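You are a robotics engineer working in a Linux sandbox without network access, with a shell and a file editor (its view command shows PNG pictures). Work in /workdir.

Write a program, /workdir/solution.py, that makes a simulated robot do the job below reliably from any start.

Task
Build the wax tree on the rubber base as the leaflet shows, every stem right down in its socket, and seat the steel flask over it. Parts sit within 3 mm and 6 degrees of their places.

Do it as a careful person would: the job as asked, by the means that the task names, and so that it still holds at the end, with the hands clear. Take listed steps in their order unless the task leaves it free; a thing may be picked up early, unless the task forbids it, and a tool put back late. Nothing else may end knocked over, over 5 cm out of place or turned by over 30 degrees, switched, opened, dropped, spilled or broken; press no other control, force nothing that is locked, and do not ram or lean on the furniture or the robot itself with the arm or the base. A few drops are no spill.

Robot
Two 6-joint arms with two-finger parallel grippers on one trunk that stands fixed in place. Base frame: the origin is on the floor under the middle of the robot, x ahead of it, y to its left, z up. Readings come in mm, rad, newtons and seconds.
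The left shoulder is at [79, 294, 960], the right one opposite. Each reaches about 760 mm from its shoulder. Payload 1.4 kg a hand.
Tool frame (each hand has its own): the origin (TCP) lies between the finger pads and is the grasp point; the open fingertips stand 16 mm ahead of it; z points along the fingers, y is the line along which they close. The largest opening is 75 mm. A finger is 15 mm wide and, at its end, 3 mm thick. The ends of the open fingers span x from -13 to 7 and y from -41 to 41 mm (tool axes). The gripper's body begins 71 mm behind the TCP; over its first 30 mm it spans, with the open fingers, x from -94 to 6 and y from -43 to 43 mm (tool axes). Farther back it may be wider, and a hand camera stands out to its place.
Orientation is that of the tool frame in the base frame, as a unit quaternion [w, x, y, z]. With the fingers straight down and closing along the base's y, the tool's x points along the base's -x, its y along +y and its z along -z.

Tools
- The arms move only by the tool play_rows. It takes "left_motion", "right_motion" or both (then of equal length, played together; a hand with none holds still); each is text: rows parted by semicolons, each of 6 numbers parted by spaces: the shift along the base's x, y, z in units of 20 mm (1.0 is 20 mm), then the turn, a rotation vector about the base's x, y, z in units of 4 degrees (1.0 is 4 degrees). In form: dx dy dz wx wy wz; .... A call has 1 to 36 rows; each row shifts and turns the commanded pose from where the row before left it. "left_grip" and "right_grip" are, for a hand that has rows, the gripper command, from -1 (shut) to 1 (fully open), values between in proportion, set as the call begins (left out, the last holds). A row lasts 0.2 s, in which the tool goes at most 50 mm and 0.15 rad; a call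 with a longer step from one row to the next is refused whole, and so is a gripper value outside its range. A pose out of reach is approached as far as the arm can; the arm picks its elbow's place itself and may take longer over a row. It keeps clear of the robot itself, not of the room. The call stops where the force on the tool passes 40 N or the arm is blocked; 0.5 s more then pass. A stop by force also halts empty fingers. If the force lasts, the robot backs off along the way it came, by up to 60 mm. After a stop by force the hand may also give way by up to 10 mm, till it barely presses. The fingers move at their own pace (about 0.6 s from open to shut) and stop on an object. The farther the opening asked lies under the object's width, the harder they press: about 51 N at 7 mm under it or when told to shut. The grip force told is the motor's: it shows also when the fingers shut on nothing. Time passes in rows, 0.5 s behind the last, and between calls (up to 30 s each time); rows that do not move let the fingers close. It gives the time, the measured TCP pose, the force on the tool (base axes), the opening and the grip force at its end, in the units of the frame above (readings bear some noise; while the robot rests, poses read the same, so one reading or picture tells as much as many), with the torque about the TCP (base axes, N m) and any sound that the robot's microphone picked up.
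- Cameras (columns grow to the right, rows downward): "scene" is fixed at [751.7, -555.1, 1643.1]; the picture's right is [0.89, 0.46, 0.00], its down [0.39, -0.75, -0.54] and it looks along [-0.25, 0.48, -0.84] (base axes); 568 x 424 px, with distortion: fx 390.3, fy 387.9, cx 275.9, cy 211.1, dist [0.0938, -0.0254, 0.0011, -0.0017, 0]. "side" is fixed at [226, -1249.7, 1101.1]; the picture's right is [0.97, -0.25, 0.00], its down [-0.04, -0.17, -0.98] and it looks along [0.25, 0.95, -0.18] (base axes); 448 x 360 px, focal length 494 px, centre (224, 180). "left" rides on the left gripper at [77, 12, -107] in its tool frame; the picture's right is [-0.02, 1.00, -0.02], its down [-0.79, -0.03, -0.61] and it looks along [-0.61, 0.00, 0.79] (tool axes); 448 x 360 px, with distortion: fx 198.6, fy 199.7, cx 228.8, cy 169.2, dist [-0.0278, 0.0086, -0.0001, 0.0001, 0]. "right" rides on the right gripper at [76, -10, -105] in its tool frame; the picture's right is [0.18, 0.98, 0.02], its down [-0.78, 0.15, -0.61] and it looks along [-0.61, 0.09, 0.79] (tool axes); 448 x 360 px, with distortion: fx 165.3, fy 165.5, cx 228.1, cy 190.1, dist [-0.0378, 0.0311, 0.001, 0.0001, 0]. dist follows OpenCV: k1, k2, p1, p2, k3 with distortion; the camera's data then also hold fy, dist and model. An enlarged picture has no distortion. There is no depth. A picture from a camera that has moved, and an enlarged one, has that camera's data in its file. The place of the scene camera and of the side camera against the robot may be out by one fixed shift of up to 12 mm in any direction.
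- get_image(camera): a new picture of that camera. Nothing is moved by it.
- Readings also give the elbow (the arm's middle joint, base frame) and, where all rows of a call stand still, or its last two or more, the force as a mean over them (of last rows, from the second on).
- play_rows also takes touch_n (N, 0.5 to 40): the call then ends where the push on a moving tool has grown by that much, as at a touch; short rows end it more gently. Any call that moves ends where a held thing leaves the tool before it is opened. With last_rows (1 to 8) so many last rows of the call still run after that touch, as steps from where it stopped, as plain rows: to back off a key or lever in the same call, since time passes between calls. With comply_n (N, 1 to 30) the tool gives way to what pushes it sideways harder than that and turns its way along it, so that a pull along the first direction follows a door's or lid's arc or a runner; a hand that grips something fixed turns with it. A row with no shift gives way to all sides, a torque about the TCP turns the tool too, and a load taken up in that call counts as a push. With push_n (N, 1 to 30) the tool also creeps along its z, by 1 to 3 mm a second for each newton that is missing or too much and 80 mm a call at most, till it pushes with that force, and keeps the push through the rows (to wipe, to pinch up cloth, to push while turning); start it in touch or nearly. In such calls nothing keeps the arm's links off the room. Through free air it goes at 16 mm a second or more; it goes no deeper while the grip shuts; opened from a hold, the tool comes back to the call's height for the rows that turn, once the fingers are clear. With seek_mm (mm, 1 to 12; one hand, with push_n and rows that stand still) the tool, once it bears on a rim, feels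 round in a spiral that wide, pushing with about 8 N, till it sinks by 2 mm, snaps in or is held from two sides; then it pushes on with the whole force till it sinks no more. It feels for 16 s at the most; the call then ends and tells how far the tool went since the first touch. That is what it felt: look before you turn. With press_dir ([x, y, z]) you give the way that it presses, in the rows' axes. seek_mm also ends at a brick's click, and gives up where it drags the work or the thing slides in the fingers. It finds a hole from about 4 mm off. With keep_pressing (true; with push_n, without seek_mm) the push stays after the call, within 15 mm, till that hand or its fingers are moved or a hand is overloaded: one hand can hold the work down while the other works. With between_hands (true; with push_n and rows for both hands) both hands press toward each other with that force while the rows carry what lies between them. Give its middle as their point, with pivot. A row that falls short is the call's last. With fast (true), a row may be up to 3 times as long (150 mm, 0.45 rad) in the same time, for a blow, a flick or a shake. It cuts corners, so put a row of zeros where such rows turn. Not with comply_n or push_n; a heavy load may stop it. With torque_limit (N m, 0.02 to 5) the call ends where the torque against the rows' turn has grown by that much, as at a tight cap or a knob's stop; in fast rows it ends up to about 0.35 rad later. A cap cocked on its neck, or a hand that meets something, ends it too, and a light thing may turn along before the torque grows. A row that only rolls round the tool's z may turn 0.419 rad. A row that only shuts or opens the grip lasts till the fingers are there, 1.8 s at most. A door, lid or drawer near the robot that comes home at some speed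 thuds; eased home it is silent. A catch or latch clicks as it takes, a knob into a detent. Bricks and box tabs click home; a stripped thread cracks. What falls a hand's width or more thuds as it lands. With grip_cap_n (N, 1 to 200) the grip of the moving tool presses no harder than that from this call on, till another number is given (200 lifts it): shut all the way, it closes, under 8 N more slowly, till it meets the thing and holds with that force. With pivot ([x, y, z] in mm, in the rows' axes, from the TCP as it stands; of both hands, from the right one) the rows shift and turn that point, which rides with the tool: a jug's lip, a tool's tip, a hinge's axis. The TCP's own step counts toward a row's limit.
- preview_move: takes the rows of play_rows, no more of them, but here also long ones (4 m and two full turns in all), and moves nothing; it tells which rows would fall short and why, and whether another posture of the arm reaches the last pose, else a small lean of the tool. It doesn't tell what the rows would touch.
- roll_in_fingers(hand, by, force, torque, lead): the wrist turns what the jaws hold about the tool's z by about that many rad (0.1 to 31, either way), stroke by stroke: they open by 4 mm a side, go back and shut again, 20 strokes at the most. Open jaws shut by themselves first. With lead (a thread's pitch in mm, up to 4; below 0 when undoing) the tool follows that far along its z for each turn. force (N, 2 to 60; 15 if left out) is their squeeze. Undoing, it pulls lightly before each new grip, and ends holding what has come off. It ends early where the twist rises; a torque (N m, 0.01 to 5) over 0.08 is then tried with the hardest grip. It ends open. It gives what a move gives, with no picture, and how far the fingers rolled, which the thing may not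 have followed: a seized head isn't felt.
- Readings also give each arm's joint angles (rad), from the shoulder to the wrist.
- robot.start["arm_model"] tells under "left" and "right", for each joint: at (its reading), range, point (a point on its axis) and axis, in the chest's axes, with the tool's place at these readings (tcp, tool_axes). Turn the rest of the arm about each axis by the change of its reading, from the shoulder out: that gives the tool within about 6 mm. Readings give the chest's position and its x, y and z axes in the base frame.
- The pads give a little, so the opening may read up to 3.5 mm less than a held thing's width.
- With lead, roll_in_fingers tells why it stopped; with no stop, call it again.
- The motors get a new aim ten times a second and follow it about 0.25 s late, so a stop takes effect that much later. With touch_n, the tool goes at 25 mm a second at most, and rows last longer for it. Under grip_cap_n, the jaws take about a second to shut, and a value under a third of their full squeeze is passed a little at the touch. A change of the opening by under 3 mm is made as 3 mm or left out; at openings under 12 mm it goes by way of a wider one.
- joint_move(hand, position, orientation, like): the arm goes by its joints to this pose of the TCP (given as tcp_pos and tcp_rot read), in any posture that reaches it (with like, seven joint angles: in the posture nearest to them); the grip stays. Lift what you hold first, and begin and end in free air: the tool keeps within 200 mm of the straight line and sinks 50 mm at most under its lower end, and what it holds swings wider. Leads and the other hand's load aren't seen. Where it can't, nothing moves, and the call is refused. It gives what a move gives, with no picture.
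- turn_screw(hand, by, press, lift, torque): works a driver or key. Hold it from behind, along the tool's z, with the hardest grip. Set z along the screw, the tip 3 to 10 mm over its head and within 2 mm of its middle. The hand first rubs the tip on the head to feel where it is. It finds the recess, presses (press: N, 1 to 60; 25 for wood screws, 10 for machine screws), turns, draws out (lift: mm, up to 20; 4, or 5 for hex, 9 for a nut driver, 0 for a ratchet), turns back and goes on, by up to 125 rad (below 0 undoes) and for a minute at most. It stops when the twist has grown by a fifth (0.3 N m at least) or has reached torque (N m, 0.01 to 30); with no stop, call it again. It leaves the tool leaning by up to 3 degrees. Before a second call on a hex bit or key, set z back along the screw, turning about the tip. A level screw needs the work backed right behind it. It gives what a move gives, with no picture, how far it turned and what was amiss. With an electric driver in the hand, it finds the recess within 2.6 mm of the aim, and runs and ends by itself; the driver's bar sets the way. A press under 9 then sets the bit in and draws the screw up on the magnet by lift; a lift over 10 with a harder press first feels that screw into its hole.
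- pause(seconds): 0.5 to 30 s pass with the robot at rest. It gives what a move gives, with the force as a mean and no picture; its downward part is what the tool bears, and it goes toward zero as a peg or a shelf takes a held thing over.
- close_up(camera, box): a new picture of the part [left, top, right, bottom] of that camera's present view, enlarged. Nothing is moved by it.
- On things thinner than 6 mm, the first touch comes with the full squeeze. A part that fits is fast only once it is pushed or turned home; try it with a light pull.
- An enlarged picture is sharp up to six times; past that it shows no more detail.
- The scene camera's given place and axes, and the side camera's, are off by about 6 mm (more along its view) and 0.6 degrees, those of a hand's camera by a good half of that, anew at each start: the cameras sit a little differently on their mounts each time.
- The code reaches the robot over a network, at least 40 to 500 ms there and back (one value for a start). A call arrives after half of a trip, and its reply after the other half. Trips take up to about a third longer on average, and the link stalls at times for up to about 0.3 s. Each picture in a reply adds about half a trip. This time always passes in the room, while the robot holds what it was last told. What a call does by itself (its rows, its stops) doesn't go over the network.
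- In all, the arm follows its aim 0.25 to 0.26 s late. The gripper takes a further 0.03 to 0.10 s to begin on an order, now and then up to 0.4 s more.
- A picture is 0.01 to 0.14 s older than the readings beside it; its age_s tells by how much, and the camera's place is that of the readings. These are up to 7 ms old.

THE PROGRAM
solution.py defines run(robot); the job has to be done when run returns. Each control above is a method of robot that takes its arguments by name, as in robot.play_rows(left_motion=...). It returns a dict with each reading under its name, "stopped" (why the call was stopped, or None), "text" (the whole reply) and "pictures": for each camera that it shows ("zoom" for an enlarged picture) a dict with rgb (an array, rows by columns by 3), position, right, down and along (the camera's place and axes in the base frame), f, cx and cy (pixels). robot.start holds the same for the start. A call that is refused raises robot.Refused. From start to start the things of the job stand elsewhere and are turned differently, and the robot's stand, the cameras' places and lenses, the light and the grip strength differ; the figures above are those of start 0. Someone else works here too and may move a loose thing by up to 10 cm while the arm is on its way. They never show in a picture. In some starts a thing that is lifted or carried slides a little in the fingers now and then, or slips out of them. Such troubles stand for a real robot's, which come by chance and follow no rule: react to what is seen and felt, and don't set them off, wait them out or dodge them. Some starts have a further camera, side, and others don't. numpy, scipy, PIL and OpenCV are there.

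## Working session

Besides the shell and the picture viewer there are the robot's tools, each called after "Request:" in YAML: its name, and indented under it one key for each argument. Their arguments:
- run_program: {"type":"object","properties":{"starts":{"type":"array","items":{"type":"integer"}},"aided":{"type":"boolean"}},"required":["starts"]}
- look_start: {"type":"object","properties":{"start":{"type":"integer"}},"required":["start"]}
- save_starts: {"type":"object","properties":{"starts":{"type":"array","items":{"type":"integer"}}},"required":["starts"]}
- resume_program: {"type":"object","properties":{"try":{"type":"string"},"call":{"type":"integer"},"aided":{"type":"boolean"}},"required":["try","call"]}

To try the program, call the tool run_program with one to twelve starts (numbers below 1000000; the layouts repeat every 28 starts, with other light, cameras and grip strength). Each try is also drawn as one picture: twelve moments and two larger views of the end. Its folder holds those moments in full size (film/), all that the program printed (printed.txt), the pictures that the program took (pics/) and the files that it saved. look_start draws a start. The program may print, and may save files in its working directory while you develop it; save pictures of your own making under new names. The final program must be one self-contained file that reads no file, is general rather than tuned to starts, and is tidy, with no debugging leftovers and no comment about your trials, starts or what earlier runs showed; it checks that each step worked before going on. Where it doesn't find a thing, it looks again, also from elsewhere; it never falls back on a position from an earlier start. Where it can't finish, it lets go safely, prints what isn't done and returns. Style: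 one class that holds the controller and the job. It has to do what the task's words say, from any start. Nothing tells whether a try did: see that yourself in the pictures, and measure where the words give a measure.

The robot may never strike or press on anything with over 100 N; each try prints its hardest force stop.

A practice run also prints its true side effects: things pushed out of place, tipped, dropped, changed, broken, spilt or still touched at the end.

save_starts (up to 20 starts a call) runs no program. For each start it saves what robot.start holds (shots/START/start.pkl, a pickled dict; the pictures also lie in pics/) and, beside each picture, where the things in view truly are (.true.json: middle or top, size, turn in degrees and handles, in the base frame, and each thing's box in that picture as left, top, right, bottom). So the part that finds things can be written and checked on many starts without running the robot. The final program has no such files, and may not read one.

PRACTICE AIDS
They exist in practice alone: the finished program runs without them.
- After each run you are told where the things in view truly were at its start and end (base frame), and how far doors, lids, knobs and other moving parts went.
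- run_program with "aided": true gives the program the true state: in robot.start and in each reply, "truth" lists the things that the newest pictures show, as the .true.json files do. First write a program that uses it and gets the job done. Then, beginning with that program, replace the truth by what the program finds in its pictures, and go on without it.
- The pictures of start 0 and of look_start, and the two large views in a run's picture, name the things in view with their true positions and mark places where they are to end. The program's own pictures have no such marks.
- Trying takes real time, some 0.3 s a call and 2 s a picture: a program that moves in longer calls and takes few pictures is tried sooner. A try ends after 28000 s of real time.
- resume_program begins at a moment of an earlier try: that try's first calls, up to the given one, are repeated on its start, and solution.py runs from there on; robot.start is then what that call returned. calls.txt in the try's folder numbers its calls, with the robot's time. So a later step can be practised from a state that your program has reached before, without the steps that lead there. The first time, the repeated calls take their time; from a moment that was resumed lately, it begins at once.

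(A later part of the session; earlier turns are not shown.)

```bash
cd /workdir && cat src/i_plan.py && cat src/g_move.py
```

```text
    # ------------------------------------------------------------ choosing grips and places

    def vary(self, costs):
        """Costs, upset the more the more steps have just failed, so that the next try differs."""
        return costs + min(self.failures, 4) * (2 * self.random.random() + self.random.random(np.shape(costs)))

    def snag_costs(self, eyes):
        """What it costs to have a hand's camera near where it was when one of the last steps failed."""
        return sum(8 * np.exp(-np.sum((eyes[..., :3, 3] - snag) ** 2, axis=-1) / 50 ** 2) for snag in self.snags[-8:])

    def grip_costs(self, arm, tools, widths, cost, lift, opening, obstacles, held=False, wary=False):
        """Adds what it costs to have the tool at each pose, to come or go with open fingers and to lift.

        A grip that is held already may do with smaller margins. A wary hand keeps out of
        room that has not been seen to be free, unless looking again and again has not helped.
        """
        stages = joints(arm, np.array([tools, tools @ shift(-STANDOFF * Z), shift(lift) @ tools]))
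        spare, deepest = leeway(arm, stages).min(0), 5 + 15 * max(self.failures - 1, 0) if wary else np.inf
        cost = cost + np.where(spare > 0.02 - 0.06 * held, 0.25 / np.maximum(spare, 0.02), np.inf)
        if wary:
            cost = cost + self.snag_costs(tools @ shift(-STANDOFF * Z) @ arm.mount)
        for q, weight in zip(stages, (10 if wary else 15, 5, 3)):
            live = np.isfinite(cost)
            if live.any():
                spans = [np.broadcast_to(span, live.shape)[live] for span in (widths, widths + opening)]
                room, dip = self.clearance(bulk(arm, q[live], *spans), obstacles)
                cost[live] += np.where((room > 1 - 1.5 * held) & (dip < deepest), weight / np.clip(room, 1, 25), np.inf) + np.sqrt(dip)
        return cost

    def has_room(self, arm, thing, T, width, opening, slack=1):
        """Whether a hand can get to a pose round a part that is not quite where it was planned."""
        q = joints(arm, T)
        return leeway(arm, q) > -0.05 * slack and self.clearance(bulk(arm, q, width, width + opening), self.obstacles(thing))[0][0] > -0.5 * slack ** 2

    def lift_for(self, thing):
        return (45 if thing.kind is FLASK else 30) * Z if thing.parent is self.bench else (thing.seat.clear + 20) * self.world(thing)[:3, 2]

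    def taking_costs(self, arm, thing, T, lift=30 * Z, gone=()):
        kind, grips = thing.kind, thing.kind.grips
        costs = np.where(grips.rough & (self.is_in_rack(thing) or thing.parent in self.things), np.inf, own_costs(kind))
        return self.grip_costs(arm, T @ kind.twins[:, None] @ grips.T, grips.width, costs, lift, grips.opening, self.obstacles(thing, *gone), wary=True)

    def fitting_costs(self, arm, seat, tree=(), gone=(), held=False):
        """What each twin of each grip, or of the grip that is held, costs at a seat. The hand's camera should see the part's tip."""
        kind, T = seat.kind, self.world(seat.parent) @ seat.T
        grips = Record(T=inverse(arm.load.T)[None], width=arm.width, rough=arm.grip.rough) if held else kind.grips
        tools, ousted = T @ kind.twins[:, None] @ grips.T, [thing for thing in self.things if thing.seat is seat or thing.kind is kind is BASE]
        obstacles = self.obstacles(*ousted, *gone) + [apply(item.T, studs(item.shape, 5)) for item in tree]
        if seat.parent is self.bench:
            return self.grip_costs(arm, tools, grips.width, 0, 25 * Z, OPEN_TO_LEAVE, obstacles, held)
        if kind is HUB:  # the palm has to keep well off the sprue's top
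            obstacles.append(apply(self.world(seat.parent), SPRUE.studs + 8 * Z))
        cost = self.grip_costs(arm, tools, grips.width, np.where(grips.rough, np.inf, 0), (seat.clear + 22) * T[:3, 2], OPEN_TO_LEAVE, obstacles, held)
        live = np.isfinite(cost)
        if kind is not FLASK:
            cost += 10 * ~in_view(arm.camera.lens, (inverse(tools @ arm.mount) @ T @ shift(kind.tip - 15 * Z))[..., :3, 3], 0.02)
        if kind in TIERS and live.any():
            marks = apply(T, kind.tip + seat.depth * Z + np.array([(0, y, z) for y in (-4, 4) for z in (2, 9)]))
            tree = tree or [item for item in self.scenery() if item.owner and item.owner.seat and item.owner not in ousted]
            cost[live] += 10 * (1 - visible_share(marks, (tools[live] @ arm.mount)[:, :3, 3], tree))
        return cost

    def ways_to_fit(self, thing, T, lift, fitting):
        """For each seat, given its fitting costs: the cheapest way to get a part there from T, as (cost, arm, grip)."""
        kind, ways = thing.kind, [[] for _ in fitting]
        for arm in self.arms:
            taking = self.vary(self.taking_costs(arm, thing, T, lift))
            for costs, found in zip(fitting, ways):
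                onward = np.minimum(onward_costs(arm, thing, taking.min(0), costs), relay_costs(kind))
                found.append(((taking + onward).min(), arm, cheapest(kind, kind.grips, taking + onward)))
        return [min(found, key=lambda way: way[0]) for found in ways]

    def seat_costs(self, seat):
        return {arm: self.fitting_costs(arm, seat).min(0) for arm in self.arms}

    def hindrance(self, thing, seat):
        """The loose part, if any, without which the hands could take a part and get at its seat."""
        for other in self.small_parts() + [self.flask] * self.flask.found:
            if (other is not thing and any(self.taking_costs(arm, thing, self.world(thing), self.lift_for(thing), [other]).min() < np.inf for arm in self.arms)
                    and any(self.fitting_costs(arm, seat, gone=[other]).min() < np.inf for arm in self.arms)):
                return other
        return None

    def meeting(self, giver, costs):
        """The cheapest way to pass on what a hand holds, given what each grip costs the other: (cost, the giver's posture, that grip)."""
        taker, kind = giver.other, giver.load.kind
        offers = np.tile(np.eye(4), (50000, 1, 1))
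        offers[:, :3, :3] = Rotation.random(len(offers), self.random).as_matrix()
        offers[:, :3, 3] = self.random.uniform([280, -150, 80], [540, 150, 320], (len(offers), 3)) + self.bench.T[:3, 3]
        giving = joints(giver, np.array([offers, offers @ shift(-STANDOFF * Z)]))
        live = leeway(giver, giving).min(0) > 0.25
        offers, giving, obstacles, best = offers[live], giving[:, live], self.obstacles(), (np.inf, None, None)
        ease = 0.08 * np.abs(giving[0] - giver.goal).sum(1)
        ease += (offers[:, 2, 3] - self.bench.T[2, 3] - 80) / 150 + 2 * np.exp(-self.room_for()[cells(offers[:, :3, 3])] / 30)  # best low over the bare bench
        for _ in range(40):
            cost, grip = PASSING_COST + costs.min(), cheapest(kind, kind.grips, costs)
            if cost + 2 >= best[0]:
                break
            costs.flat[costs.argmin()] = np.inf
            taking = joints(taker, np.array([offers @ giver.load.T @ grip.T @ shift(-back * Z) for back in (0, STANDOFF)]))
            spare = np.minimum(leeway(taker, taking), leeway(giver, giving)).min(0)
            effort = cost + ease + 0.3 / np.maximum(spare, 0.01)
            for n in np.argsort(effort)[:min(25, np.sum((spare > 0.1) & (effort + 0.5 < best[0])))]:
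                bodies = bulk(giver, giving[:, n], 0, giver.width), bulk(taker, taking[:, n], 0, 30)
                rooms, dips = np.hstack([self.clearance(body, obstacles) for body in bodies])
                least = min(rooms.min() - 15, arms_distance(*bodies).min())
                total = effort[n] + 25 / np.clip(least, 1e-3, 30) + dips.max() / 5
                if least > 3 and total < best[0]:
                    best = total, giving[0, n], grip
                    self.note = round(cost, 1), round(least), offers[n, :3, 3].round()  # DEV
        return best

    def way_to_pass(self, giver, fitting):
        """The cheapest meeting from which a part gets to its seat: in the other hand or, if need be, by being passed back."""
        kind = giver.load.kind
        costs = self.vary(passing_costs(giver, kind, giver.load.T, giver.width, min(giver.grip.opening, OPEN_TO_LEAVE)))
        way = self.meeting(giver, costs + fitting[giver.other])
        if way[0] > RELAY_COST - 8:
            way = self.meeting(giver, costs + onward_costs(giver.other, giver.load, costs.min(0), fitting))
        return way

    def room_for(self, *things):
        """For each cell of the bench, how far it is from all but some parts and the bare top."""
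        free = cv2.morphologyEx((self.bare > 1).astype(np.uint8), cv2.MORPH_CLOSE, np.ones((3, 3)))
        for points in self.obstacles(*things):
            free[cells(points)] = 0
        return CELL * cv2.distanceTransform(free, cv2.DIST_L2, 5)

    def way_to_swivel(self, thing):
        """The cheapest way to swivel a ring that stands in the rack, best so that its edge comes to face the arm: (cost, arm, prod, push)."""
        T, ways = self.world(thing), []
        for arm in self.arms:
            costs = -40 * PRODS.sense * np.prod(unit(apply(inverse(T), arm.foot)[:2]))
            costs = self.vary(self.grip_costs(arm, T @ thing.kind.twins[:, None] @ PRODS.T, 0, np.maximum(costs, 0), 0 * Z, 0, self.obstacles(thing), wary=True))
            prod = cheapest(thing.kind, PRODS, costs)
            ways.append((costs.min(), arm, prod, -13 * np.sign(prod.T[1, 3]) * T[:3, 1]))
        return min(ways, key=lambda way: way[0])

    def way_to_draw(self, thing):
        """The cheapest way to draw a lying ring nearer and into the open: (cost, arm, hook, pull)."""
        kind, T, room, obstacles, best = thing.kind, self.world(thing), self.room_for(thing), self.obstacles(thing), (np.inf,)
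        tools = T @ kind.twins[:, None] @ hooks(kind).T
        for arm, angle in itertools.product(self.arms, range(0, 360, 15)):
            pulls = apply(turn(angle * DEG * Z), np.outer(range(0, 76, 15), X))
            costs = np.where((tools[..., :3, 2] @ unit(pulls[1]) < -0.4) | (tools[..., 2, 2] < -0.8), 0, np.inf)  # a low hand can only pull toward itself
            rooms = np.minimum(room[cells(T[:3, 3] + pulls)], 60)
            bother = 0.4 * remoteness(arm, T[:3, 3] + pulls) - 0.3 * rooms
            for k in range(1, len(pulls)):
                if rooms[k] < min(rooms[0] - 3, 20) or bother[k:].min() >= bother[0]:
                    break
                costs = np.maximum(costs, self.grip_costs(arm, tools, 0, hooks(kind).cost, pulls[k], 0, obstacles, wary=True))
                if k > 1 and bother[k] < bother[0]:
                    total = self.vary(2 * costs + bother[k])
                    best = min(best, (total.min(), arm, cheapest(kind, hooks(kind), total), pulls[k]), key=lambda way: way[0])
        return best

    def free_spots(self, thing, count, movable=()):
        """Places on the bare bench with room for a part, well apart, the handiest for both arms first."""
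        room = self.room_for(thing, *movable) - min(thing.kind.shape.radius, 57)
        cost = np.where(room > 8, np.linalg.norm(BENCH_GRID - HANDY_PLACE, axis=-1) - 2 * np.minimum(room, 45), np.inf)
        spots = []
        while len(spots) < count and cost.min() < np.inf:
            spots.append(BENCH_GRID.reshape(-1, 3)[cost.argmin()])
            cost[np.linalg.norm(BENCH_GRID - spots[-1], axis=-1) < 40] = np.inf
        return spots

    def bench_seat(self, kind, spot, yaw, rest=None):
        rest = rest or kind.rests[0]
        return Record(rest=rest, **vars(make_seat(kind, self.bench, shift(spot - FALL_HEIGHT * (rest in kind.falls) * Z) @ turn(yaw * Z) @ rest.T, 0)))

    def seats_away(self, thing, distance, places=()):
        """Handy places on the bench for a part, if possible at some distance from some points, or else from all other parts."""
        places = np.array(places or [self.middle(other) for other in self.known(thing)])
        spots = sorted(self.free_spots(thing, 60), key=lambda spot: -min(distance, *np.linalg.norm((places - spot)[:, :2], axis=1)))
        if not spots:
            raise RuntimeError(f"no place to put the {thing.kind.name}")
        return [self.bench_seat(thing.kind, spot, yaw) for spot in spots[:4] for yaw in thing.kind.rests[0].yaws[::3]]

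    def way_to_relay(self, arm, fitting):
        """The cheapest place to set a part down so that it can be taken anew with a grip that suits its seat: (cost, place, twin)."""
        thing, best = arm.load, (np.inf,)
        rests = thing.kind.rests[:1] + [thing.rest] * (thing.kind not in TIERS and thing.rest in thing.kind.falls)
        for spot, (rest, yaw) in itertools.product(self.free_spots(thing, 5), [(rest, yaw) for rest in rests for yaw in rest.yaws[::2]]):
            place = self.bench_seat(thing.kind, spot, yaw, rest)
            costs = self.fitting_costs(arm, place, held=True)
            if costs.min() < np.inf:
                cost = 12 + costs.min() + self.ways_to_fit(thing, self.bench.T @ place.T, 30 * Z, [fitting])[0][0]
                best = min(best, (cost, place, thing.kind.twins[costs.argmin()]), key=lambda way: way[0])
        return best

    def small_parts(self, site=None):
        """The hubs and rings that lie loose on the bench, or only those that lie on a site for the base."""
        return [thing for thing in self.known() if thing.parent is self.bench and thing.kind in (HUB, *TIERS) and not thing.rest.holder
                and (not site or np.linalg.norm((self.surface(thing) - self.world(site)[:3, 3])[:, :2], axis=1).min() < 64)]

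    def site_cost(self, site, fetching):
        """How hard it would be to clear a site, to build the tree there and to watch that. fetching is what a ring costs each hand."""
        base, blockers = Record(parent=self.bench, T=site.T), self.small_parts(site)
        sprue = sprue_seat(base)
        hub = hub_seat(sprue, 0)
        tree = [prop(seat.kind.shape, self.world(seat)) for seat in (site, sprue, hub)]
        costs = [min(70, *[(self.fitting_costs(arm, seat, tree[:parts], [self.base, *blockers]) + own_costs(seat.kind)).min()
                           + 2 * fetching[arm] * (seat.parent is hub) for arm in self.arms])
                 for seat, parts in [(flask_seat(base), 1), (hub, 2)] + [(seat, 3) for seat in ring_seats(hub, TIERS[0])]]
        distance = max(np.linalg.norm((site.T[:3, 3] - arm.foot)[:2]) for arm in self.arms)
        return sum(costs) + sum(4 if thing.kind is HUB else 10 for thing in blockers) + max(distance - 500, 0) / 12
    # ------------------------------------------------------------ keeping clear

    def body(self, arm):
        return bulk(arm, arm.q, 0, arm.width)

    def is_laden(self, arm):
        """Whether an arm carries something that makes it sag and has to stay upright."""
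        return bool(arm.load) and arm.load.kind in BULKY

    def obstacles(self, *but):
        """Points on all that stands on the bench, part by part."""
        return [self.surface(thing) for thing in self.known(*but, *[arm.load for arm in self.arms])]

    def headroom(self, points):
        """Height of points over the bench and the holders."""
        tops = self.clutter[cells(points)]
        return points[..., 2] - self.bench.T[2, 3] - np.where(tops < LEVELS[2], tops, RACK_HEIGHT)

    def dip(self, points, radii=0):
        """How deep each set of points reaches into room where something might stand. Few things are tall, so it counts less high up."""
        height = points[..., 2] - self.bench.T[2, 3]
        return ((self.clutter[cells(points)] + radii - height) * np.minimum(np.exp(1 - height / 90), 1)).max(-1, initial=0)

    def clearance(self, body, obstacles, rival=None):
        """For each posture of an arm: its distance from what is known, and how deep it dips into what is not."""
        hand = hand_studs(body)
        room = np.minimum((self.headroom(hand) + GRAZE).min(1), (self.headroom(body.balls) - body.radii).min(1) - 3)
        room = np.minimum(room, trunk_distance(body))
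        if rival:
            room = np.minimum(room, arms_distance(body, rival))
            obstacles = obstacles + list(hand_studs(rival))
        for points in obstacles:
            middle = points.mean(0)
            near = hand_distance(body, [middle])[:, 0] < np.linalg.norm(points - middle, axis=1).max() + np.where(room > 0, 30, -np.inf)
            room[near] = np.minimum(room[near], hand_distance(body, points, near).min(1))
        if obstacles:
            room = np.minimum(room, arm_distance(body, np.vstack(obstacles)) - 5)
        return room, np.maximum(self.dip(hand[:, GRAZE == 0]), self.dip(body.balls, body.radii))

    def route(self, arm, q, rival=None):
        """A clear path to a posture, or None. If no plain way is clear, ways that swerve at random are tried."""
        obstacles, best = self.obstacles(), (np.inf, None)
        nearest = KDTree(np.vstack(obstacles + (list(hand_studs(rival)) if rival else []) + [np.zeros(3)]))
        for swerve, height, drawn_in in itertools.product(np.linspace(0, 0.3, 1 if self.is_laden(arm) else 10), (0, 70, 120, 180, 250, 330), (0, 90, 250)):
            if drawn_in and best[0] < 25 or swerve and best[0] < np.inf:
                continue
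            vias = [raised(arm, end + self.random.normal(0, swerve, 6), self.bench.T[2, 3] + height, drawn_in) for end in (arm.goal, q)]
            path = eased_path(arm, [arm.goal, *vias, q], TRAVEL_PACE)
            body = bulk(arm, path, arm.width, arm.width)
            room, dip = self.clearance(body, obstacles, rival)
            low = apply(body.T @ arm.load.T, arm.load.kind.studs) if arm.load else apply(body.T, [16 * Z])
            if arm.load:
                room = np.minimum(room, np.minimum(nearest.query(low, distance_upper_bound=60)[0] - (18 if self.is_laden(arm) else 4), self.headroom(low)).min(1))
            dip = np.maximum(dip, self.dip(low))
            cost = 0.1 * len(path) + np.sum(np.maximum(1 - room / 28, 0) ** 2) * 8 + dip.sum() / 15
            if room[-1] < -1.5 and not height + drawn_in + swerve: log("  END", room[-1].round(1), self.clearance(body, [])[0][-1].round(1), self.clearance(body, obstacles)[0][-1].round(1), rival and arms_distance(body, rival)[-1].round(1))  # DEV
            if room.min() > min(8, room[0] - 1.5, max(room[-1], -14 * self.is_laden(arm)) - 1.5) and cost < best[0]:
                best = cost, path
        return best[1]

    # ------------------------------------------------------------ moving

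    def play(self, arm, aims, **options):
        """Sends postures as rows. The robot rounds each row, so the sum of what was sent is kept."""
        rows = []
        for T in tool_at(arm, np.array(aims)):
            distance, angle = gap(arm.sent, T)
            for left in range(int(max(distance / 48, angle / 0.145)) + 1, 0, -1):
                step, spin = np.round((T[:3, 3] - arm.sent[:3, 3]) / left, 1), np.round(rotvec(T @ inverse(arm.sent)) / left, 3)
                arm.sent = pose((turn(spin) @ arm.sent)[:3, :3], arm.sent[:3, 3] + step)
                rows.append(" ".join(f"{value:.6f}" for value in np.r_[step / 20, spin / (4 * DEG)]))
        for first in range(0, len(rows), 36):
            reply = self.robot.play_rows(**{f"{arm.name}_motion": ";".join(rows[first:first + 36])}, **options)
            self.take_readings(reply)
            self.reply = reply  # DEV
            reason = reply["stopped"] or next((value for key, value in reply.items() if "out of reach" in key), None)
            if reason:
                self.start_afresh(arm, reply)
                raise RuntimeError(f"the {arm.name} arm was stopped: {reason}")

    def start_afresh(self, arm, reply):
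        """After a stop it is unknown how far the command had got, so it is set to where the arm is."""
        arm.sent = tool_pose(reply, arm.name)
        with contextlib.suppress(self.robot.Refused):
            self.take_readings(self.robot.joint_move(hand=arm.name, position=reply[f"{arm.name}_tcp_pos"], orientation=reply[f"{arm.name}_tcp_rot"],
                                                     like=reply[f"{arm.name}_joint angles"]))
        self.relax(arm)

    def relax(self, arm):
        """Makes the place where an arm has come to rest its goal, so that it presses on nothing."""
        arm.goal, arm.trim, arm.lead = arm.q, arm.read - arm.q, np.zeros(6)

    def follow(self, arm, postures, **options):
        """Moves through postures, one a row, leading each joint by as much as its friction holds it back."""
        if overreach(arm, np.array(postures)) > max(0.07, overreach(arm, arm.goal) + 0.03):
            raise RuntimeError(f"the {arm.name} arm does not reach that far")
        aims = []
        for q in postures:
            friction = arm.friction * [1, stretch(arm, q) / stretch(arm, arm.home), 1, 1, 1, 1]
            arm.lead, arm.goal = np.clip(arm.lead + 4 * (q - arm.goal), -friction, friction), q
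            aims.append(np.clip(q + arm.lead + arm.trim, arm.ends[0] + 0.015, arm.ends[1] - 0.015))
        self.play(arm, aims + aims[-1:], **options)

    def slide(self, arm, T, pace=4.0):
        self.follow(arm, straight_path(arm, tool_at(arm, arm.goal), T, pace))

    def wiggle(self, arm, about, radius, twist):
        """Spirals the tool out and in again round the z of a frame, twisting to and fro about it."""
        T, share = tool_at(arm, arm.goal), np.linspace(0, 1, 30)
        waves = np.sin(np.pi * share) ** 0.5 * np.array([np.cos(8 * np.pi * share), np.sin(8 * np.pi * share), np.sin(6 * np.pi * share)])
        self.follow(arm, [joints(arm, nudge(about, np.r_[radius * x, radius * y, 0, 0, 0, twist * z]) @ inverse(about) @ T) for x, y, z in waves.T])

    def set_opening(self, arm, width):
        self.follow(arm, [arm.goal], **{f"{arm.name}_grip": float(np.clip(width / 37.5 - 1, -1, 1))})

    def measure_friction(self, arm):
        """Comes to one posture from both sides: half the difference is what each joint's friction holds back."""
        swing, stops = np.array([0.05, -0.05, 0.06, -0.06, -0.06, 0.06]), []
        self.follow(arm, np.linspace(arm.goal, arm.home, 5))
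        for side in (1, -1, 1, -1):
            self.follow(arm, [arm.home + side * share * swing for share in (0.5, 1, 1, *np.linspace(1, 0, 8))])
            stops.append(side * arm.read)
        arm.friction = np.abs(np.mean(stops, axis=0))

    def take_post(self, arm, focus, across, distance=190, rival=None, groups=(), scenery=(), loads=()):
        """Moves a hand, clear of the other arm and of where its load will be, to where its camera has a good view of a point.

        Each group of points should show among the scenery, best when seen along across: a direction, or the axes of a plane.
        """
        q, eye = np.vstack([arm.goal, arm.lookouts.q]), np.concatenate([[self.world(arm.camera)], arm.lookouts.eye])
        seen = apply(inverse(eye), focus + 30 * np.vstack([np.eye(3), -np.eye(3)]))
        own = [prop(shape, pose()) for shape in (fingers(arm.width), fingers(0), PALM_SHAPE)] + [prop(thing.kind.shape, thing.T) for thing in self.carried_by(arm)]
        own = np.vstack([apply(inverse(arm.mount) @ item.T, item.shape.points)[item.shape.faces] for item in own])
        sees = in_view(arm.camera.lens, seen, 0.03).all(1)
        sees[sees] = (first_hits(own, seen[sees].reshape(-1, 3)).reshape(-1, 6) == 0).all(1)
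        sight = eye[:, :3, 3] - focus
        cost = np.abs(np.linalg.norm(sight, axis=1) - distance) / 130 + 12 * ~sees + 0.5 * np.abs(q - arm.goal) @ [1, 1, 0.6, 0.3, 0.3, 0.2]
        cost += 4 * (1 - np.linalg.norm(unit(sight) @ np.atleast_2d(across).T, axis=1))
        cost = self.vary(cost + self.snag_costs(eye) * (self.failures > 0))
        cost[0] -= 1
        shortlist = np.r_[np.argsort(cost)[:250], np.argsort(cost)[250::40]]
        room, dip = self.clearance(bulk(arm, q[shortlist], 0, 75), [*self.obstacles(), *loads], rival or self.body(arm.other))
        shortlist, cost = shortlist[room > 25], (cost[shortlist] + dip / 1.5 + 30 / np.maximum(room, 1))[room > 25]
        for points in groups:
            framed = in_view(arm.camera.lens, apply(inverse(eye[shortlist]), points), 0.05).mean(1)
            cost += 5 * (2 - framed - visible_share(points, eye[shortlist, :3, 3], scenery))
        for index in shortlist[np.argsort(cost)[:6]]:
            if index == 0:
                return
            path = self.route(arm, q[index], self.body(arm.other))
            if path is not None:
                arm.trim = -arm.errors[0]
                return self.follow(arm, path)
        raise RuntimeError(f"the {arm.name} arm finds no way to make room")
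```

```bash
cd /workdir && cat src/b_kinds.py && cat dev/debug.py && cat mk.sh rs.sh fz.sh
```

```text
# ---------------------------------------------------------------- the parts (mm)

SOCKETS = [turn(k * 90 * DEG * Z) @ shift([15.11, 0, 13.64]) @ turn(35 * DEG * Y) for k in range(4)]
SOCKET_DEPTH = 7.5
HUB_HEIGHT = 34.0
BASE_HEIGHT = 22.0
SPRUE_LENGTH = 121.0
SPRUE_DEPTH = 16.0
RACK_HEIGHT = 17.0
DISH_HEIGHT = 6.2
FALL_HEIGHT = 7.0  # about how high over the bench a part that has fallen may lie
FINGER = np.array([(-71, -94, 26), (-56, -96, 26), (-52, -58.3, 25.5), (-25, -34.8, 13.7), (-10.2, -22.7, 7.7),
                   (14, -4.5, 3.2), (16, -2, 2.7)])  # at each z: the least x and the thickness


def pinches(places, width, spots, cost=0.0, rough=False, opening=19.0, hover=0.0, press=0.0, angles=range(0, 360, 10)):
    """Grips that close along the y of each place, coming from some angles round it with the fingers wider by opening.

    spots lists where on the pads (x, z) the place may lie, and at what cost. A rough grip is good for fetching a thing
    but not for fitting it. The fingers are lined up by hover over the grip, then lowered and pressed on the bench by press.
    """
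    return [Record(T=place @ turn(angle * DEG * Y) @ shift([-x, 0, -z]), width=width, opening=opening, cost=cost + extra,
                   rough=rough, hover=hover, press=press)
            for place in places for angle in angles for x, z, extra in spots]


def wall(radius, height, angles=(0,)):
    """Places on a round wall, facing in and out."""
    return [turn(angle * DEG * Z) @ shift([0, radius, height]) @ turn(flip * Z) for angle in angles for flip in (0, np.pi)]


def rest(T=np.eye(4), holder=0.0, wobble=0.3, rise=0.3):
    """A way to lie on the bench, or to stand in a holder of some height, give or take some degrees and mm."""
    return Record(T=T, holder=holder, wobble=wobble, doubt=spread((15, 15, rise), (wobble, wobble, 12), T))


def falls(shape, twins):
    """The ways in which a part may come to lie when it is dropped, on the bench or on something low."""
    corners, downs = shape.points[shape.faces], []
    points = shape.points - np.average(corners.sum(1) / 4, axis=0, weights=np.linalg.det(corners))
    for down in sorted(ConvexHull(points).equations[:, :3], key=lambda down: (points @ down).max()):
        tipped = unit(down + 0.15 * unit(np.cross(down, shape.normals[::3] + 0.01)))
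        if (points @ tipped.T).max(0).min() > (points @ down).max() - 0.02 and all((twins[:, :3, :3] @ other @ down).max() < 0.95 for other in downs):
            downs.append(down)
            yield rest(pose(Rotation.align_vectors([-Z], [down])[0].as_matrix(), (FALL_HEIGHT + (shape.points @ down).max()) * Z), wobble=8, rise=8)


def table(grips):
    return Record(**{key: np.array([vars(grip)[key] for grip in grips]) for key in vars(grips[0])})


def define(name, colour, solids, grips, rests, spacing, folds, squeeze, catch, length=0.0, play=None, rolls=(), flips=()):
    """A kind of part, with the ways to grip it and the ways in which it may lie on the bench.

    folds is its symmetry about z, flips are its other symmetries, and squeeze is the grip (N) that suits it. Its tip lies
    by length under its origin, and finds its way into a seat from as far off as catch. There it can still move by play.
    """
    shape, twins = mesh(*solids), np.array([flip @ turn(2 * np.pi * k / folds * Z) for flip in (pose(), *flips) for k in range(folds)])
    kind = Record(name=name, colour=colour, shape=shape, studs=studs(shape, spacing), twins=twins, rests=rests, falls=[*falls(shape, twins), *rolls],
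                  squeeze=squeeze, catch=catch, play=play, tip=-length * Z, stem=6.5 - length if length else -np.inf, grips=table(grips))
    for way in kind.rests + kind.falls:
        half = 180 / (folds if abs(way.T[2, 2]) > 0.95 else 1)
        way.yaws = (np.arange(half, 3 * half, 15) % (2 * half) - half) * DEG
        hidden = np.array([-np.inf, -np.inf, way.holder - way.T[2, 3] if way.holder else -np.inf])
        way.seen = Record(colour=colour, stem=kind.stem, shape=mesh(*[(np.maximum(points, hidden + 0.01 * points * Z), faces) for points, faces in solids]))
    return kind


def on_pad(points):
    """How far inside the edge of the pads some points of the tool's frame lie."""
    x, _, z = np.transpose(points)
    return np.min([7 - x, 0.8 * (x - np.interp(z, *FINGER.T[:2])), 16 - z, z + 10], axis=0)


def define_ring(name, colour, radius, width, rounding, head=(), head_width=0.0):
    """A ring pattern: its middle is the origin, its stem points down z, and y goes through its hole."""
    length = radius + 13
    corners = [(radius - rounding, 1), (8.65 + rounding, 1), (8.65 + rounding, -1), (radius - rounding, -1)]
    profile = [(r + rounding * np.cos(angle), side * (width / 2 - rounding) + rounding * np.sin(angle))
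               for k, (r, side) in enumerate(corners) for angle in (k + np.arange(4) / 3) * 90 * DEG]
    solids = [lathe(profile, 32, turn(90 * DEG * X), hollow=True), *head,
              lathe([(1.17, -length), (1.47, 0.3 - length), (1.47, 1 - radius)], 12)]
    grips = pinches([pose()], width, [(5, 14, 0), (10, 11, 0.2), (2.5, 13, 0.1), (0, 15, 0.3), (4, 18, 0.8), (-4, 18, 1.2), (3, 21, 1.8)])
    if head:  # a head that is caught by the pads' edge is shot out like a pip
        depths = [on_pad(apply(inverse(grip.T), head[0][0])) for grip in grips]
        grips = ([grip for grip, depth in zip(grips, depths) if depth.max() < -2]
                 + [Record(**vars(grip) | {"width": head_width}) for grip, depth in zip(grips, depths) if depth.mean() > 3.3])
    for angle, side in itertools.product([*range(-30, 46, 15)] + [-90] * (not head), (90, -90)):
        place = turn(angle * DEG * Y) @ shift((radius + 7) / 2 * X) @ turn(side * DEG * Z)
        grips += pinches([place], radius - 7, [(-1, 14, 0.3), (2, 13.8, 0), (5, 14.5, 0.3), (7.8, 13.6, 2)], 1 + 4 * (angle > 30), True, 10.5, hover=9)
    stem = shift((4.5 - length) * Z)
    for grip in pinches([stem @ turn(angle * DEG * Y) @ turn(90 * DEG * Z) for angle in (-12, 0, 12)], 3, [(-1, 14.5, 0), (2.5, 14.5, 0), (6, 14.8, 0)],
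                        0, True, 12, hover=9, press=1.5):
        grip.T = shift(-np.clip(3.5 + on_pad(apply(inverse(grip.T), solids[0][0])).max(), 0, 2.5) * Z) @ grip.T  # keeps the pads off the ring
        side, skewness = inverse(grip.T)[:2, 2]
        grip.cost += (side < 0) * (6 + 50 * abs(skewness))  # under the fingers' sloping edge, the stem may be squeezed out
        grips.append(grip)
    grips += pinches([stem @ turn(angle * DEG * Z) for angle in range(0, 180, 20)], 3, [(1.5, 11, 0)], 1, True, 12, angles=range(0, 360, 15))
    lean = max(head_width - width, 0) / 4 / radius
    rests = [rest(shift((width / 2 + radius * lean) * Z) @ turn((90 * DEG - lean) * X), wobble=1.5),
             rest(shift((length + 7) * Z), RACK_HEIGHT, 2, 1.5)]
    if head:
        rests.append(rest(shift(head[-1][0][:, 2].max() * Z) @ turn(np.pi * X)))
    rolls = [rest(shift((radius + FALL_HEIGHT) * Z) @ turn(angle * DEG * Y), wobble=10, rise=8) for angle in range(65, 181, 23)]
    return define(name, colour, solids, grips, rests, spacing=3, folds=2, squeeze=20, catch=1.0, length=length, rolls=rolls)


SIGNET = define_ring("signet ring", "green", 11.45, 6.1, 0.9, head_width=10.8, head=[
    lathe([(6.45, 10.27), (6.95, 10.77), (6.95, 12.95), (6.45, 13.45)], 20, oval=0.777)])
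BAND = define_ring("wide band", "blue", 10.93, 7.9, 0.7)
SOLITAIRE = define_ring("solitaire", "purple", 10.35, 3.95, 0.6, head_width=6.7, head=[
    lathe([(2.95, 10.3), (3.35, 10.7), (3.35, 11.9)], 12),
    *[lathe([(0.65, 11.4), (0.65, 14.6)], 6, turn(k * 60 * DEG * Z) @ shift(2.6 * X)) for k in range(6)]])
HUB = define("hub", "red",
             [lathe([(8.05, 0), (8.05, HUB_HEIGHT), (6.0, HUB_HEIGHT), (5.15, 33.15), (5.15, 0)], 4, hollow=True),
              *[lathe([(3.57, -11), (3.57, 0), (2.45, 0), (1.6, -0.85), (1.6, -8)], 16, T) for T in SOCKETS]],
             pinches([shift(29.5 * Z)], 16.1, [(1, 9, 0), (1, 13, 1.5)])
             + pinches([shift(30.5 * Z) @ turn(a * DEG * Z) for a in range(0, 90, 15)], 22, [(2, 14, 0)], 3, True, hover=9, angles=np.arange(0, 360, 1.5))
             + pinches([shift(17 * Z) @ turn(a * DEG * X) for a in (90, -90)], HUB_HEIGHT, [(0, 11, 0)], 8, True)  # the last three suit a fallen hub
             + pinches([shift(11.6 * Z)], 36, [(0, 8, 0)], 6, True)
             + pinches([turn(45 * DEG * Z) @ shift([x, 0, 12.3]) for x in (-10, 10)], 28, [(0, 8, 0)], 4, True),
             [rest()],
             spacing=3.5, folds=4, squeeze=8, catch=1.3, play=spread(0.15, (0.5, 0.5, 1.5)),
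             rolls=[rest(shift(22 * Z) @ turn(tilt * DEG * Y) @ turn(roll * DEG * Z) @ shift(-15 * Z), wobble=12, rise=8)
                    for tilt, roll in ((30, 45), (60, 0), (65, 45), (85, 0), (125, 45), (145, 0))])
SPRUE = define("sprue", "red", [lathe([(4.15, 0), (4.95, 0.8), (4.95, SPRUE_LENGTH - 1.45), (3.5, SPRUE_LENGTH)], 4)],
               [grip for z, cost in ((70, 0), (90, 0.3), (110, 0.8))
                for grip in pinches([shift(z * Z)], 9.9, [(-2, 3, 0), (1, 12, 1.5)], cost)] + pinches([shift(55 * Z)], 9.9, [(1, 13, 0)], 20, True),
               [rest(shift(4.95 * Z) @ turn(90 * DEG * X) @ shift(-60 * Z)), rest(shift(8 * Z), 28, 1, 1.5)],
               spacing=5, folds=4, squeeze=20, catch=0.9, play=spread((0.2, 0.2, 0.4), 1.2))
BASE = define("base", "black",
              [lathe([(56, 0.8), (56, 20), (53, 20), (50.5, 17.3), (50.5, DISH_HEIGHT), (22, DISH_HEIGHT), (13, BASE_HEIGHT)], 64),
               lathe([(5.05, BASE_HEIGHT - 1), (5.05, BASE_HEIGHT + 0.02)], 4)],
              pinches(wall(53.2, 16.5, range(0, 90, 15)), 5.5, [(1, 9, 0)]), [rest()],
              spacing=7, folds=4, squeeze=200, catch=5)
FLASK = define("flask", "steel", [lathe([(50, 0), (50, 150), (48, 150), (48, 0)], 64, hollow=True)],
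               pinches(wall(49, 140), 2, [(-1, 5, 0)]) + pinches(wall(47.7, 142), 4, [(2, 2, 5)])
               + pinches(wall(47, 148), 6, [(1.5, -2, 0)], rough=True, angles=range(0, 360, 4)),
               [rest()],
               spacing=10, folds=24, squeeze=200, catch=2, flips=[shift(150 * Z) @ turn(np.pi * X)])
TIERS = (SIGNET, BAND, SOLITAIRE)
BULKY = (BASE, FLASK)
PARTS = (BASE, FLASK, SPRUE) + 3 * (HUB,) + 4 * TIERS


def make_seat(kind, parent, T, depth, clear=0.0):
    """A part's place on another. It goes in by depth, and is clear of the tree when lifted by clear."""
    return Record(kind=kind, parent=parent, T=T, depth=depth, clear=max(clear, depth))


@functools.cache
def sprue_seat(base):
    return make_seat(SPRUE, base, shift((BASE_HEIGHT - SPRUE_DEPTH) * Z), SPRUE_DEPTH)


@functools.cache
def hub_seat(sprue, tier):
    height = SPRUE_DEPTH + tier * HUB_HEIGHT
    return make_seat(HUB, sprue, shift(height * Z), SPRUE_LENGTH - height)


@functools.cache
def ring_seats(hub, kind):
    return [make_seat(kind, hub, T @ shift(-kind.tip - SOCKET_DEPTH * Z), SOCKET_DEPTH) for T in SOCKETS]


@functools.cache
def flask_seat(base):
    return make_seat(FLASK, base, shift(DISH_HEIGHT * Z), 14, 132)


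def cheapest(kind, grips, costs):
    """The best of a kind's grips in a table of costs by twin and grip."""
    twin, k = np.unravel_index(costs.argmin(), costs.shape)
    return Record(**{key: column[k] for key, column in vars(grips).items()} | {"T": kind.twins[twin] @ grips.T[k]})


@functools.lru_cache
def fingers(width, margin=0):
    """The two fingers at an opening, in the tool's frame, with a margin round the pads."""
    hollows = (4.8, 4.8, 2.5, 1.3, 0, 0, 0)
    return mesh(*[loft([[(x, side * (width / 2 + y), z) for x, y in ((7 + margin, inner), (7 + margin, outer), (least, outer), (least, inner))]
                        for (z, least, outer), inner in zip(FINGER + margin * np.array([1, -0.7, 0.3]), hollows)]) for side in (1, -1)])


@functools.lru_cache
def holder(height):
    """The wood round a part that stands in a holder."""
    return mesh(cuboid((-21, -21, 0), (21, 21, height)))



# ================= DEV harness
import pickle, time, traceback, os
np.set_printoptions(precision=2, suppress=True, linewidth=220)
SAVE = False; VIEW = []
MAXFAIL = 20
import io, zlib, base64
def shared():
    S = {}
    for k in set(PARTS):
        S[k.name] = k
        for i, r in enumerate(k.rests+k.falls): S[k.name, i] = r
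    return S
def seat_table(things):
    return [sprue_seat(things[0]), flask_seat(things[0])]+[hub_seat(things[2], i) for i in range(3)]+[x for h in things[3:6] for k in TIERS for x in ring_seats(h, k)]
def dump_state(b):
    ids = {id(v): k for k, v in shared().items()}; ids.update({id(a.lookouts): 'none' for a in b.arms}); ids[id(Record)] = 'Record'; f = io.BytesIO()
    class P(pickle.Pickler):
        def persistent_id(_, o): return ids.get(id(o))
    P(f).dump(({k: v for k, v in vars(b).items() if k not in ('robot', 'film', 'meas', 'arr', 'cases', 'last_fit', 'pending')}, seat_table(b.things))); return zlib.compress(f.getvalue())
def load_state(b, data):
    S = shared() | {'none': None, 'Record': Record}; L = [a.lookouts for a in b.arms]
    class U(pickle.Unpickler):
        def persistent_load(_, k): return S[k]
    V, old = U(io.BytesIO(zlib.decompress(data))).load(); fresh = b.frames; vars(b).update(V); new = dict(zip(old, seat_table(b.things)))
    for f, g in zip(b.frames, fresh):
        for k, v in vars(g).items(): vars(f).setdefault(k, v)
    for t in b.things:
        if not hasattr(t, 'witness'): t.witness, t.sure = np.zeros(3), t.found
    b.surveyed = V.get('surveyed', True); b.flask = b.things[1]
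    for a, l in zip(b.arms, L): a.lookouts = l; vars(a).setdefault('free_trim', a.trim)
    for t in b.things:
        for k in ('seat', 'bound_for'):
            if getattr(t, k, None) in new: setattr(t, k, new[getattr(t, k)])
LOG = open('log.txt', 'w')
def log(*a): print(*a, file=LOG, flush=True)
def draw(view, fits, k=1):
    im = cv2.resize((255*(view.rgb[..., ::-1]/255)**.75).astype(np.uint8), None, fx=k, fy=k, interpolation=cv2.INTER_CUBIC)
    for f in fits:
        if f is None: continue
        for p, g, o in zip(pixels(view, apply(f.T, f.edge.local)), f.good, f.edge.outline):
            cv2.circle(im, tuple(np.round((p+.5)*k-.5).astype(int).tolist()), 0 if g else 1, ((0, 255, 255) if o else (255, 255, 0)) if g else (255, 0, 255), -1)
    return im
class Tap:
    def __init__(s, robot): s.r = robot; s.start = globals().get('START', robot.start); s.Refused = robot.Refused; s.n = 0; s.tape = []; s.wait = 0
    def __getattr__(s, name):
        def call(**k):
            s.n += 1; t = time.time()
            try: r = getattr(s.r, name)(**k)
            except s.Refused as e:
                s.tape.append((name, k, str(e))); log(f'[{s.n}] refused', name, e); raise
            finally: s.wait += time.time()-t
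            s.tape.append((name, k, {a: ({c: {x: y for x, y in p.items() if x != 'rgb'} for c, p in b.items()} if a == 'pictures' else b) for a, b in r.items() if a != 'text'}))
            if r.get('stopped') or 'out of reach' in r['text'] or 'sound' in r['text'] or 'heard' in r['text']: log(f'[{s.n}] !!', [l for l in r['text'].split('\n') if not l.startswith(('left_', 'right_', 'chest', 'clock'))])
            return r
        return call
class Dbg(WaxTreeBuilder):
    def __init__(s, robot):
        s.film = {}; s.meas = []; s.arr = []; s.cases = []; super().__init__(robot)
    def checkpoint(s):
        os.makedirs('ck', exist_ok=True); open(f'ck/{s.robot.n}.pkl', 'wb').write(dump_state(s)); log(f'  ck [{s.robot.n}]')
        if s.failures > MAXFAIL: raise KeyError('gave up')
    def note_fit(s, arm, thing, seat):
        m = s.misfit(thing, seat).all; log(f'  fit [{s.robot.n}]', m[:3].round(1), (m[3:]/DEG).round(1), 'F', np.round(s.reply[arm.name+'_ft_force']), 'lag', difference(tool_at(arm, arm.goal), arm.T)[:3].round(1))
    def note_arrival(s, arm, start): s.pending = (arm, start)
    def observe(s, arm, *things, **k):
        r = super().observe(arm, *things, **k)
        if getattr(s, 'pending', None):
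            a, st = s.pending; s.pending = None; s.arr.append(dict(n=s.robot.n, arm=a.name, start=st, goal=a.goal, trim=a.trim, lead=a.lead, read=a.read, q=a.q, err=a.errors.copy(), J=a.motion[:, :6]))
        return r
    def keep(s, view, tag):
        view.fits = getattr(view, 'fits', [])+[s.last_fit]; view.tags = getattr(view, 'tags', [])+[tag]
        s.film[view.n] = (view.camera.name+' '+' '.join(view.tags), cv2.imencode('.jpg', draw(view, view.fits), [1, 88])[1].tobytes())
    def photograph(s, *a, **k):
        v = super().photograph(*a, **k); v.n = s.robot.n; VIEW[:] = [v]; return v
    def track(s, view, thing):
        s.quiet = True; s.tries = 0
        if SAVE:
            g, J = s.relation(thing, view.camera); m = s.middle(thing); eye = s.world(view.camera)
            s.cases.append((view.n, view.camera.name, thing.kind.name, g, J@s.doubt@J.T, eye, m, [(i.shape.points, i.shape.faces, i.T, i.colour, i.middle, i.radius) for i in s.scenery(view.camera) if i.owner is not thing and occluders([i], eye, m, thing.kind.shape.radius+5)]))
        ok = super().track(view, thing); s.quiet = False; s.report(view, thing, thing.kind, ok); return ok
    def measure(s, view, frame, kind, *a, **k):
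        ok = super().measure(view, frame, kind, *a, **k)
        if getattr(s, 'quiet', 0): s.tries += 1
        else: s.tries = 1; s.report(view, frame, kind, ok)
        return ok
    def report(s, view, frame, kind, ok):
        f = s.last_fit; name = getattr(kind, 'name', 'fingers')[:6]; view = view if hasattr(view, 'n') else VIEW[0]
        if ok: s.meas.append((view.n, view.camera.name, name, f.T, f.info, {a.name: a.read for a in s.arms}, frame.parent is s.bench, s.world(frame), getattr(frame, 'name', '')))
        t = f'{name} '+(f'q{f.quality:.2f} n{f.support} s{f.stem.sum()}/{len(f.stem)} m{f.twist@np.linalg.solve(s.last_doubt, f.twist):.0f}' if f else '-')+('*'*(s.tries-1) if ok else ' NO')
        log(f'      [{view.n}] {view.camera.name} {t}', np.r_[f.twist[:3], f.twist[3:]/DEG].round(1) if f else ''); s.keep(view, t)
    def identify(s, view, kind, places):
        ok = super().identify(view, kind, places); f = s.last_fit
        log(f'    [{view.n}] identify', view.camera.name, kind.name, places[0].round(), f and round(f.quality, 2), ok)
        if not hasattr(view, 'fits'): s.keep(view, f'?{kind.name[:6]} {f and round(f.quality, 2)}')
        return ok
def run(robot):
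    tap = Tap(robot); t0 = time.time(); b = Dbg(tap)
    try: main(b)
    except Exception: log(traceback.format_exc()); print(traceback.format_exc().strip().split('\n')[-1])
    finally:
        if 'truth' in robot.start:
            for c in ('left', 'right', 'scene'): tap.get_image(camera=c)
        print('seated', sum(t.seated for t in b.things[1:]), f'calls {tap.n} time {time.time()-t0:.0f} wait {tap.wait:.0f} peak {__import__("resource").getrusage(0).ru_maxrss//1024} MB')
        pickle.dump(b.film, open('film.pkl', 'wb')); pickle.dump(b.cases, open('cases.pkl', 'wb')); pickle.dump(b.arr, open('arr.pkl', 'wb')); pickle.dump(b.meas, open('meas.pkl', 'wb')); pickle.dump((tap.start, tap.tape), open('tape.pkl', 'wb'))
def until(b, more=1):
    n0 = sum(t.seated for t in b.things); ck = Dbg.checkpoint
    def c(s):
        ck(s)
        if sum(t.seated for t in s.things) >= n0+more: raise KeyError('done')
    Dbg.checkpoint = c
    try: b.build()
    finally: b.finish()
#!/bin/sh
cat src/[a-y]_*.py dev/debug.py dev/$1.py > solution.py && python3 -m py_compile solution.py
#!/bin/sh
# rs.sh RUN CALL [python statements] : solution.py that resumes from a checkpoint
d=$(ls -d runs/*$1 | tail -1)
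python3 - "$d" "$2" "${3:-b.build()}" > dev/xr.py <<'PY'
import sys,base64
print(f"def main(b):\n    load_state(b,base64.b64decode(STATE)); b.robot.n={sys.argv[2]}\n    {sys.argv[3]}")
print('STATE=',base64.b64encode(open(f'{sys.argv[1]}/ck/{sys.argv[2]}.pkl','rb').read()))
import pickle,zlib,numpy as np
st=pickle.load(open(sys.argv[1]+'/tape.pkl','rb'))[0]
for p in st['pictures'].values(): p['rgb']=np.zeros_like(p['rgb'])
print('START=pickle.loads(zlib.decompress(base64.b64decode(',base64.b64encode(zlib.compress(pickle.dumps(st))),')))')
PY
./mk.sh xr
#!/bin/sh
export OMP_NUM_THREADS=1 OPENBLAS_NUM_THREADS=1; S=$(date +%s | cut -c7-)
python3 dev/fuzz.py $1 ${S}1 ${2:-200} & python3 dev/fuzz.py $1 ${S}2 ${2:-200}; wait
[ -n "$3" ] && python3 -c "
import pickle; a,b=[pickle.load(open(f'/tmp/miss$S{i}.pkl','rb')) for i in (1,2)]; print(*[a[k][:45] for k in a if k in b],sep=' | ')"
true
```

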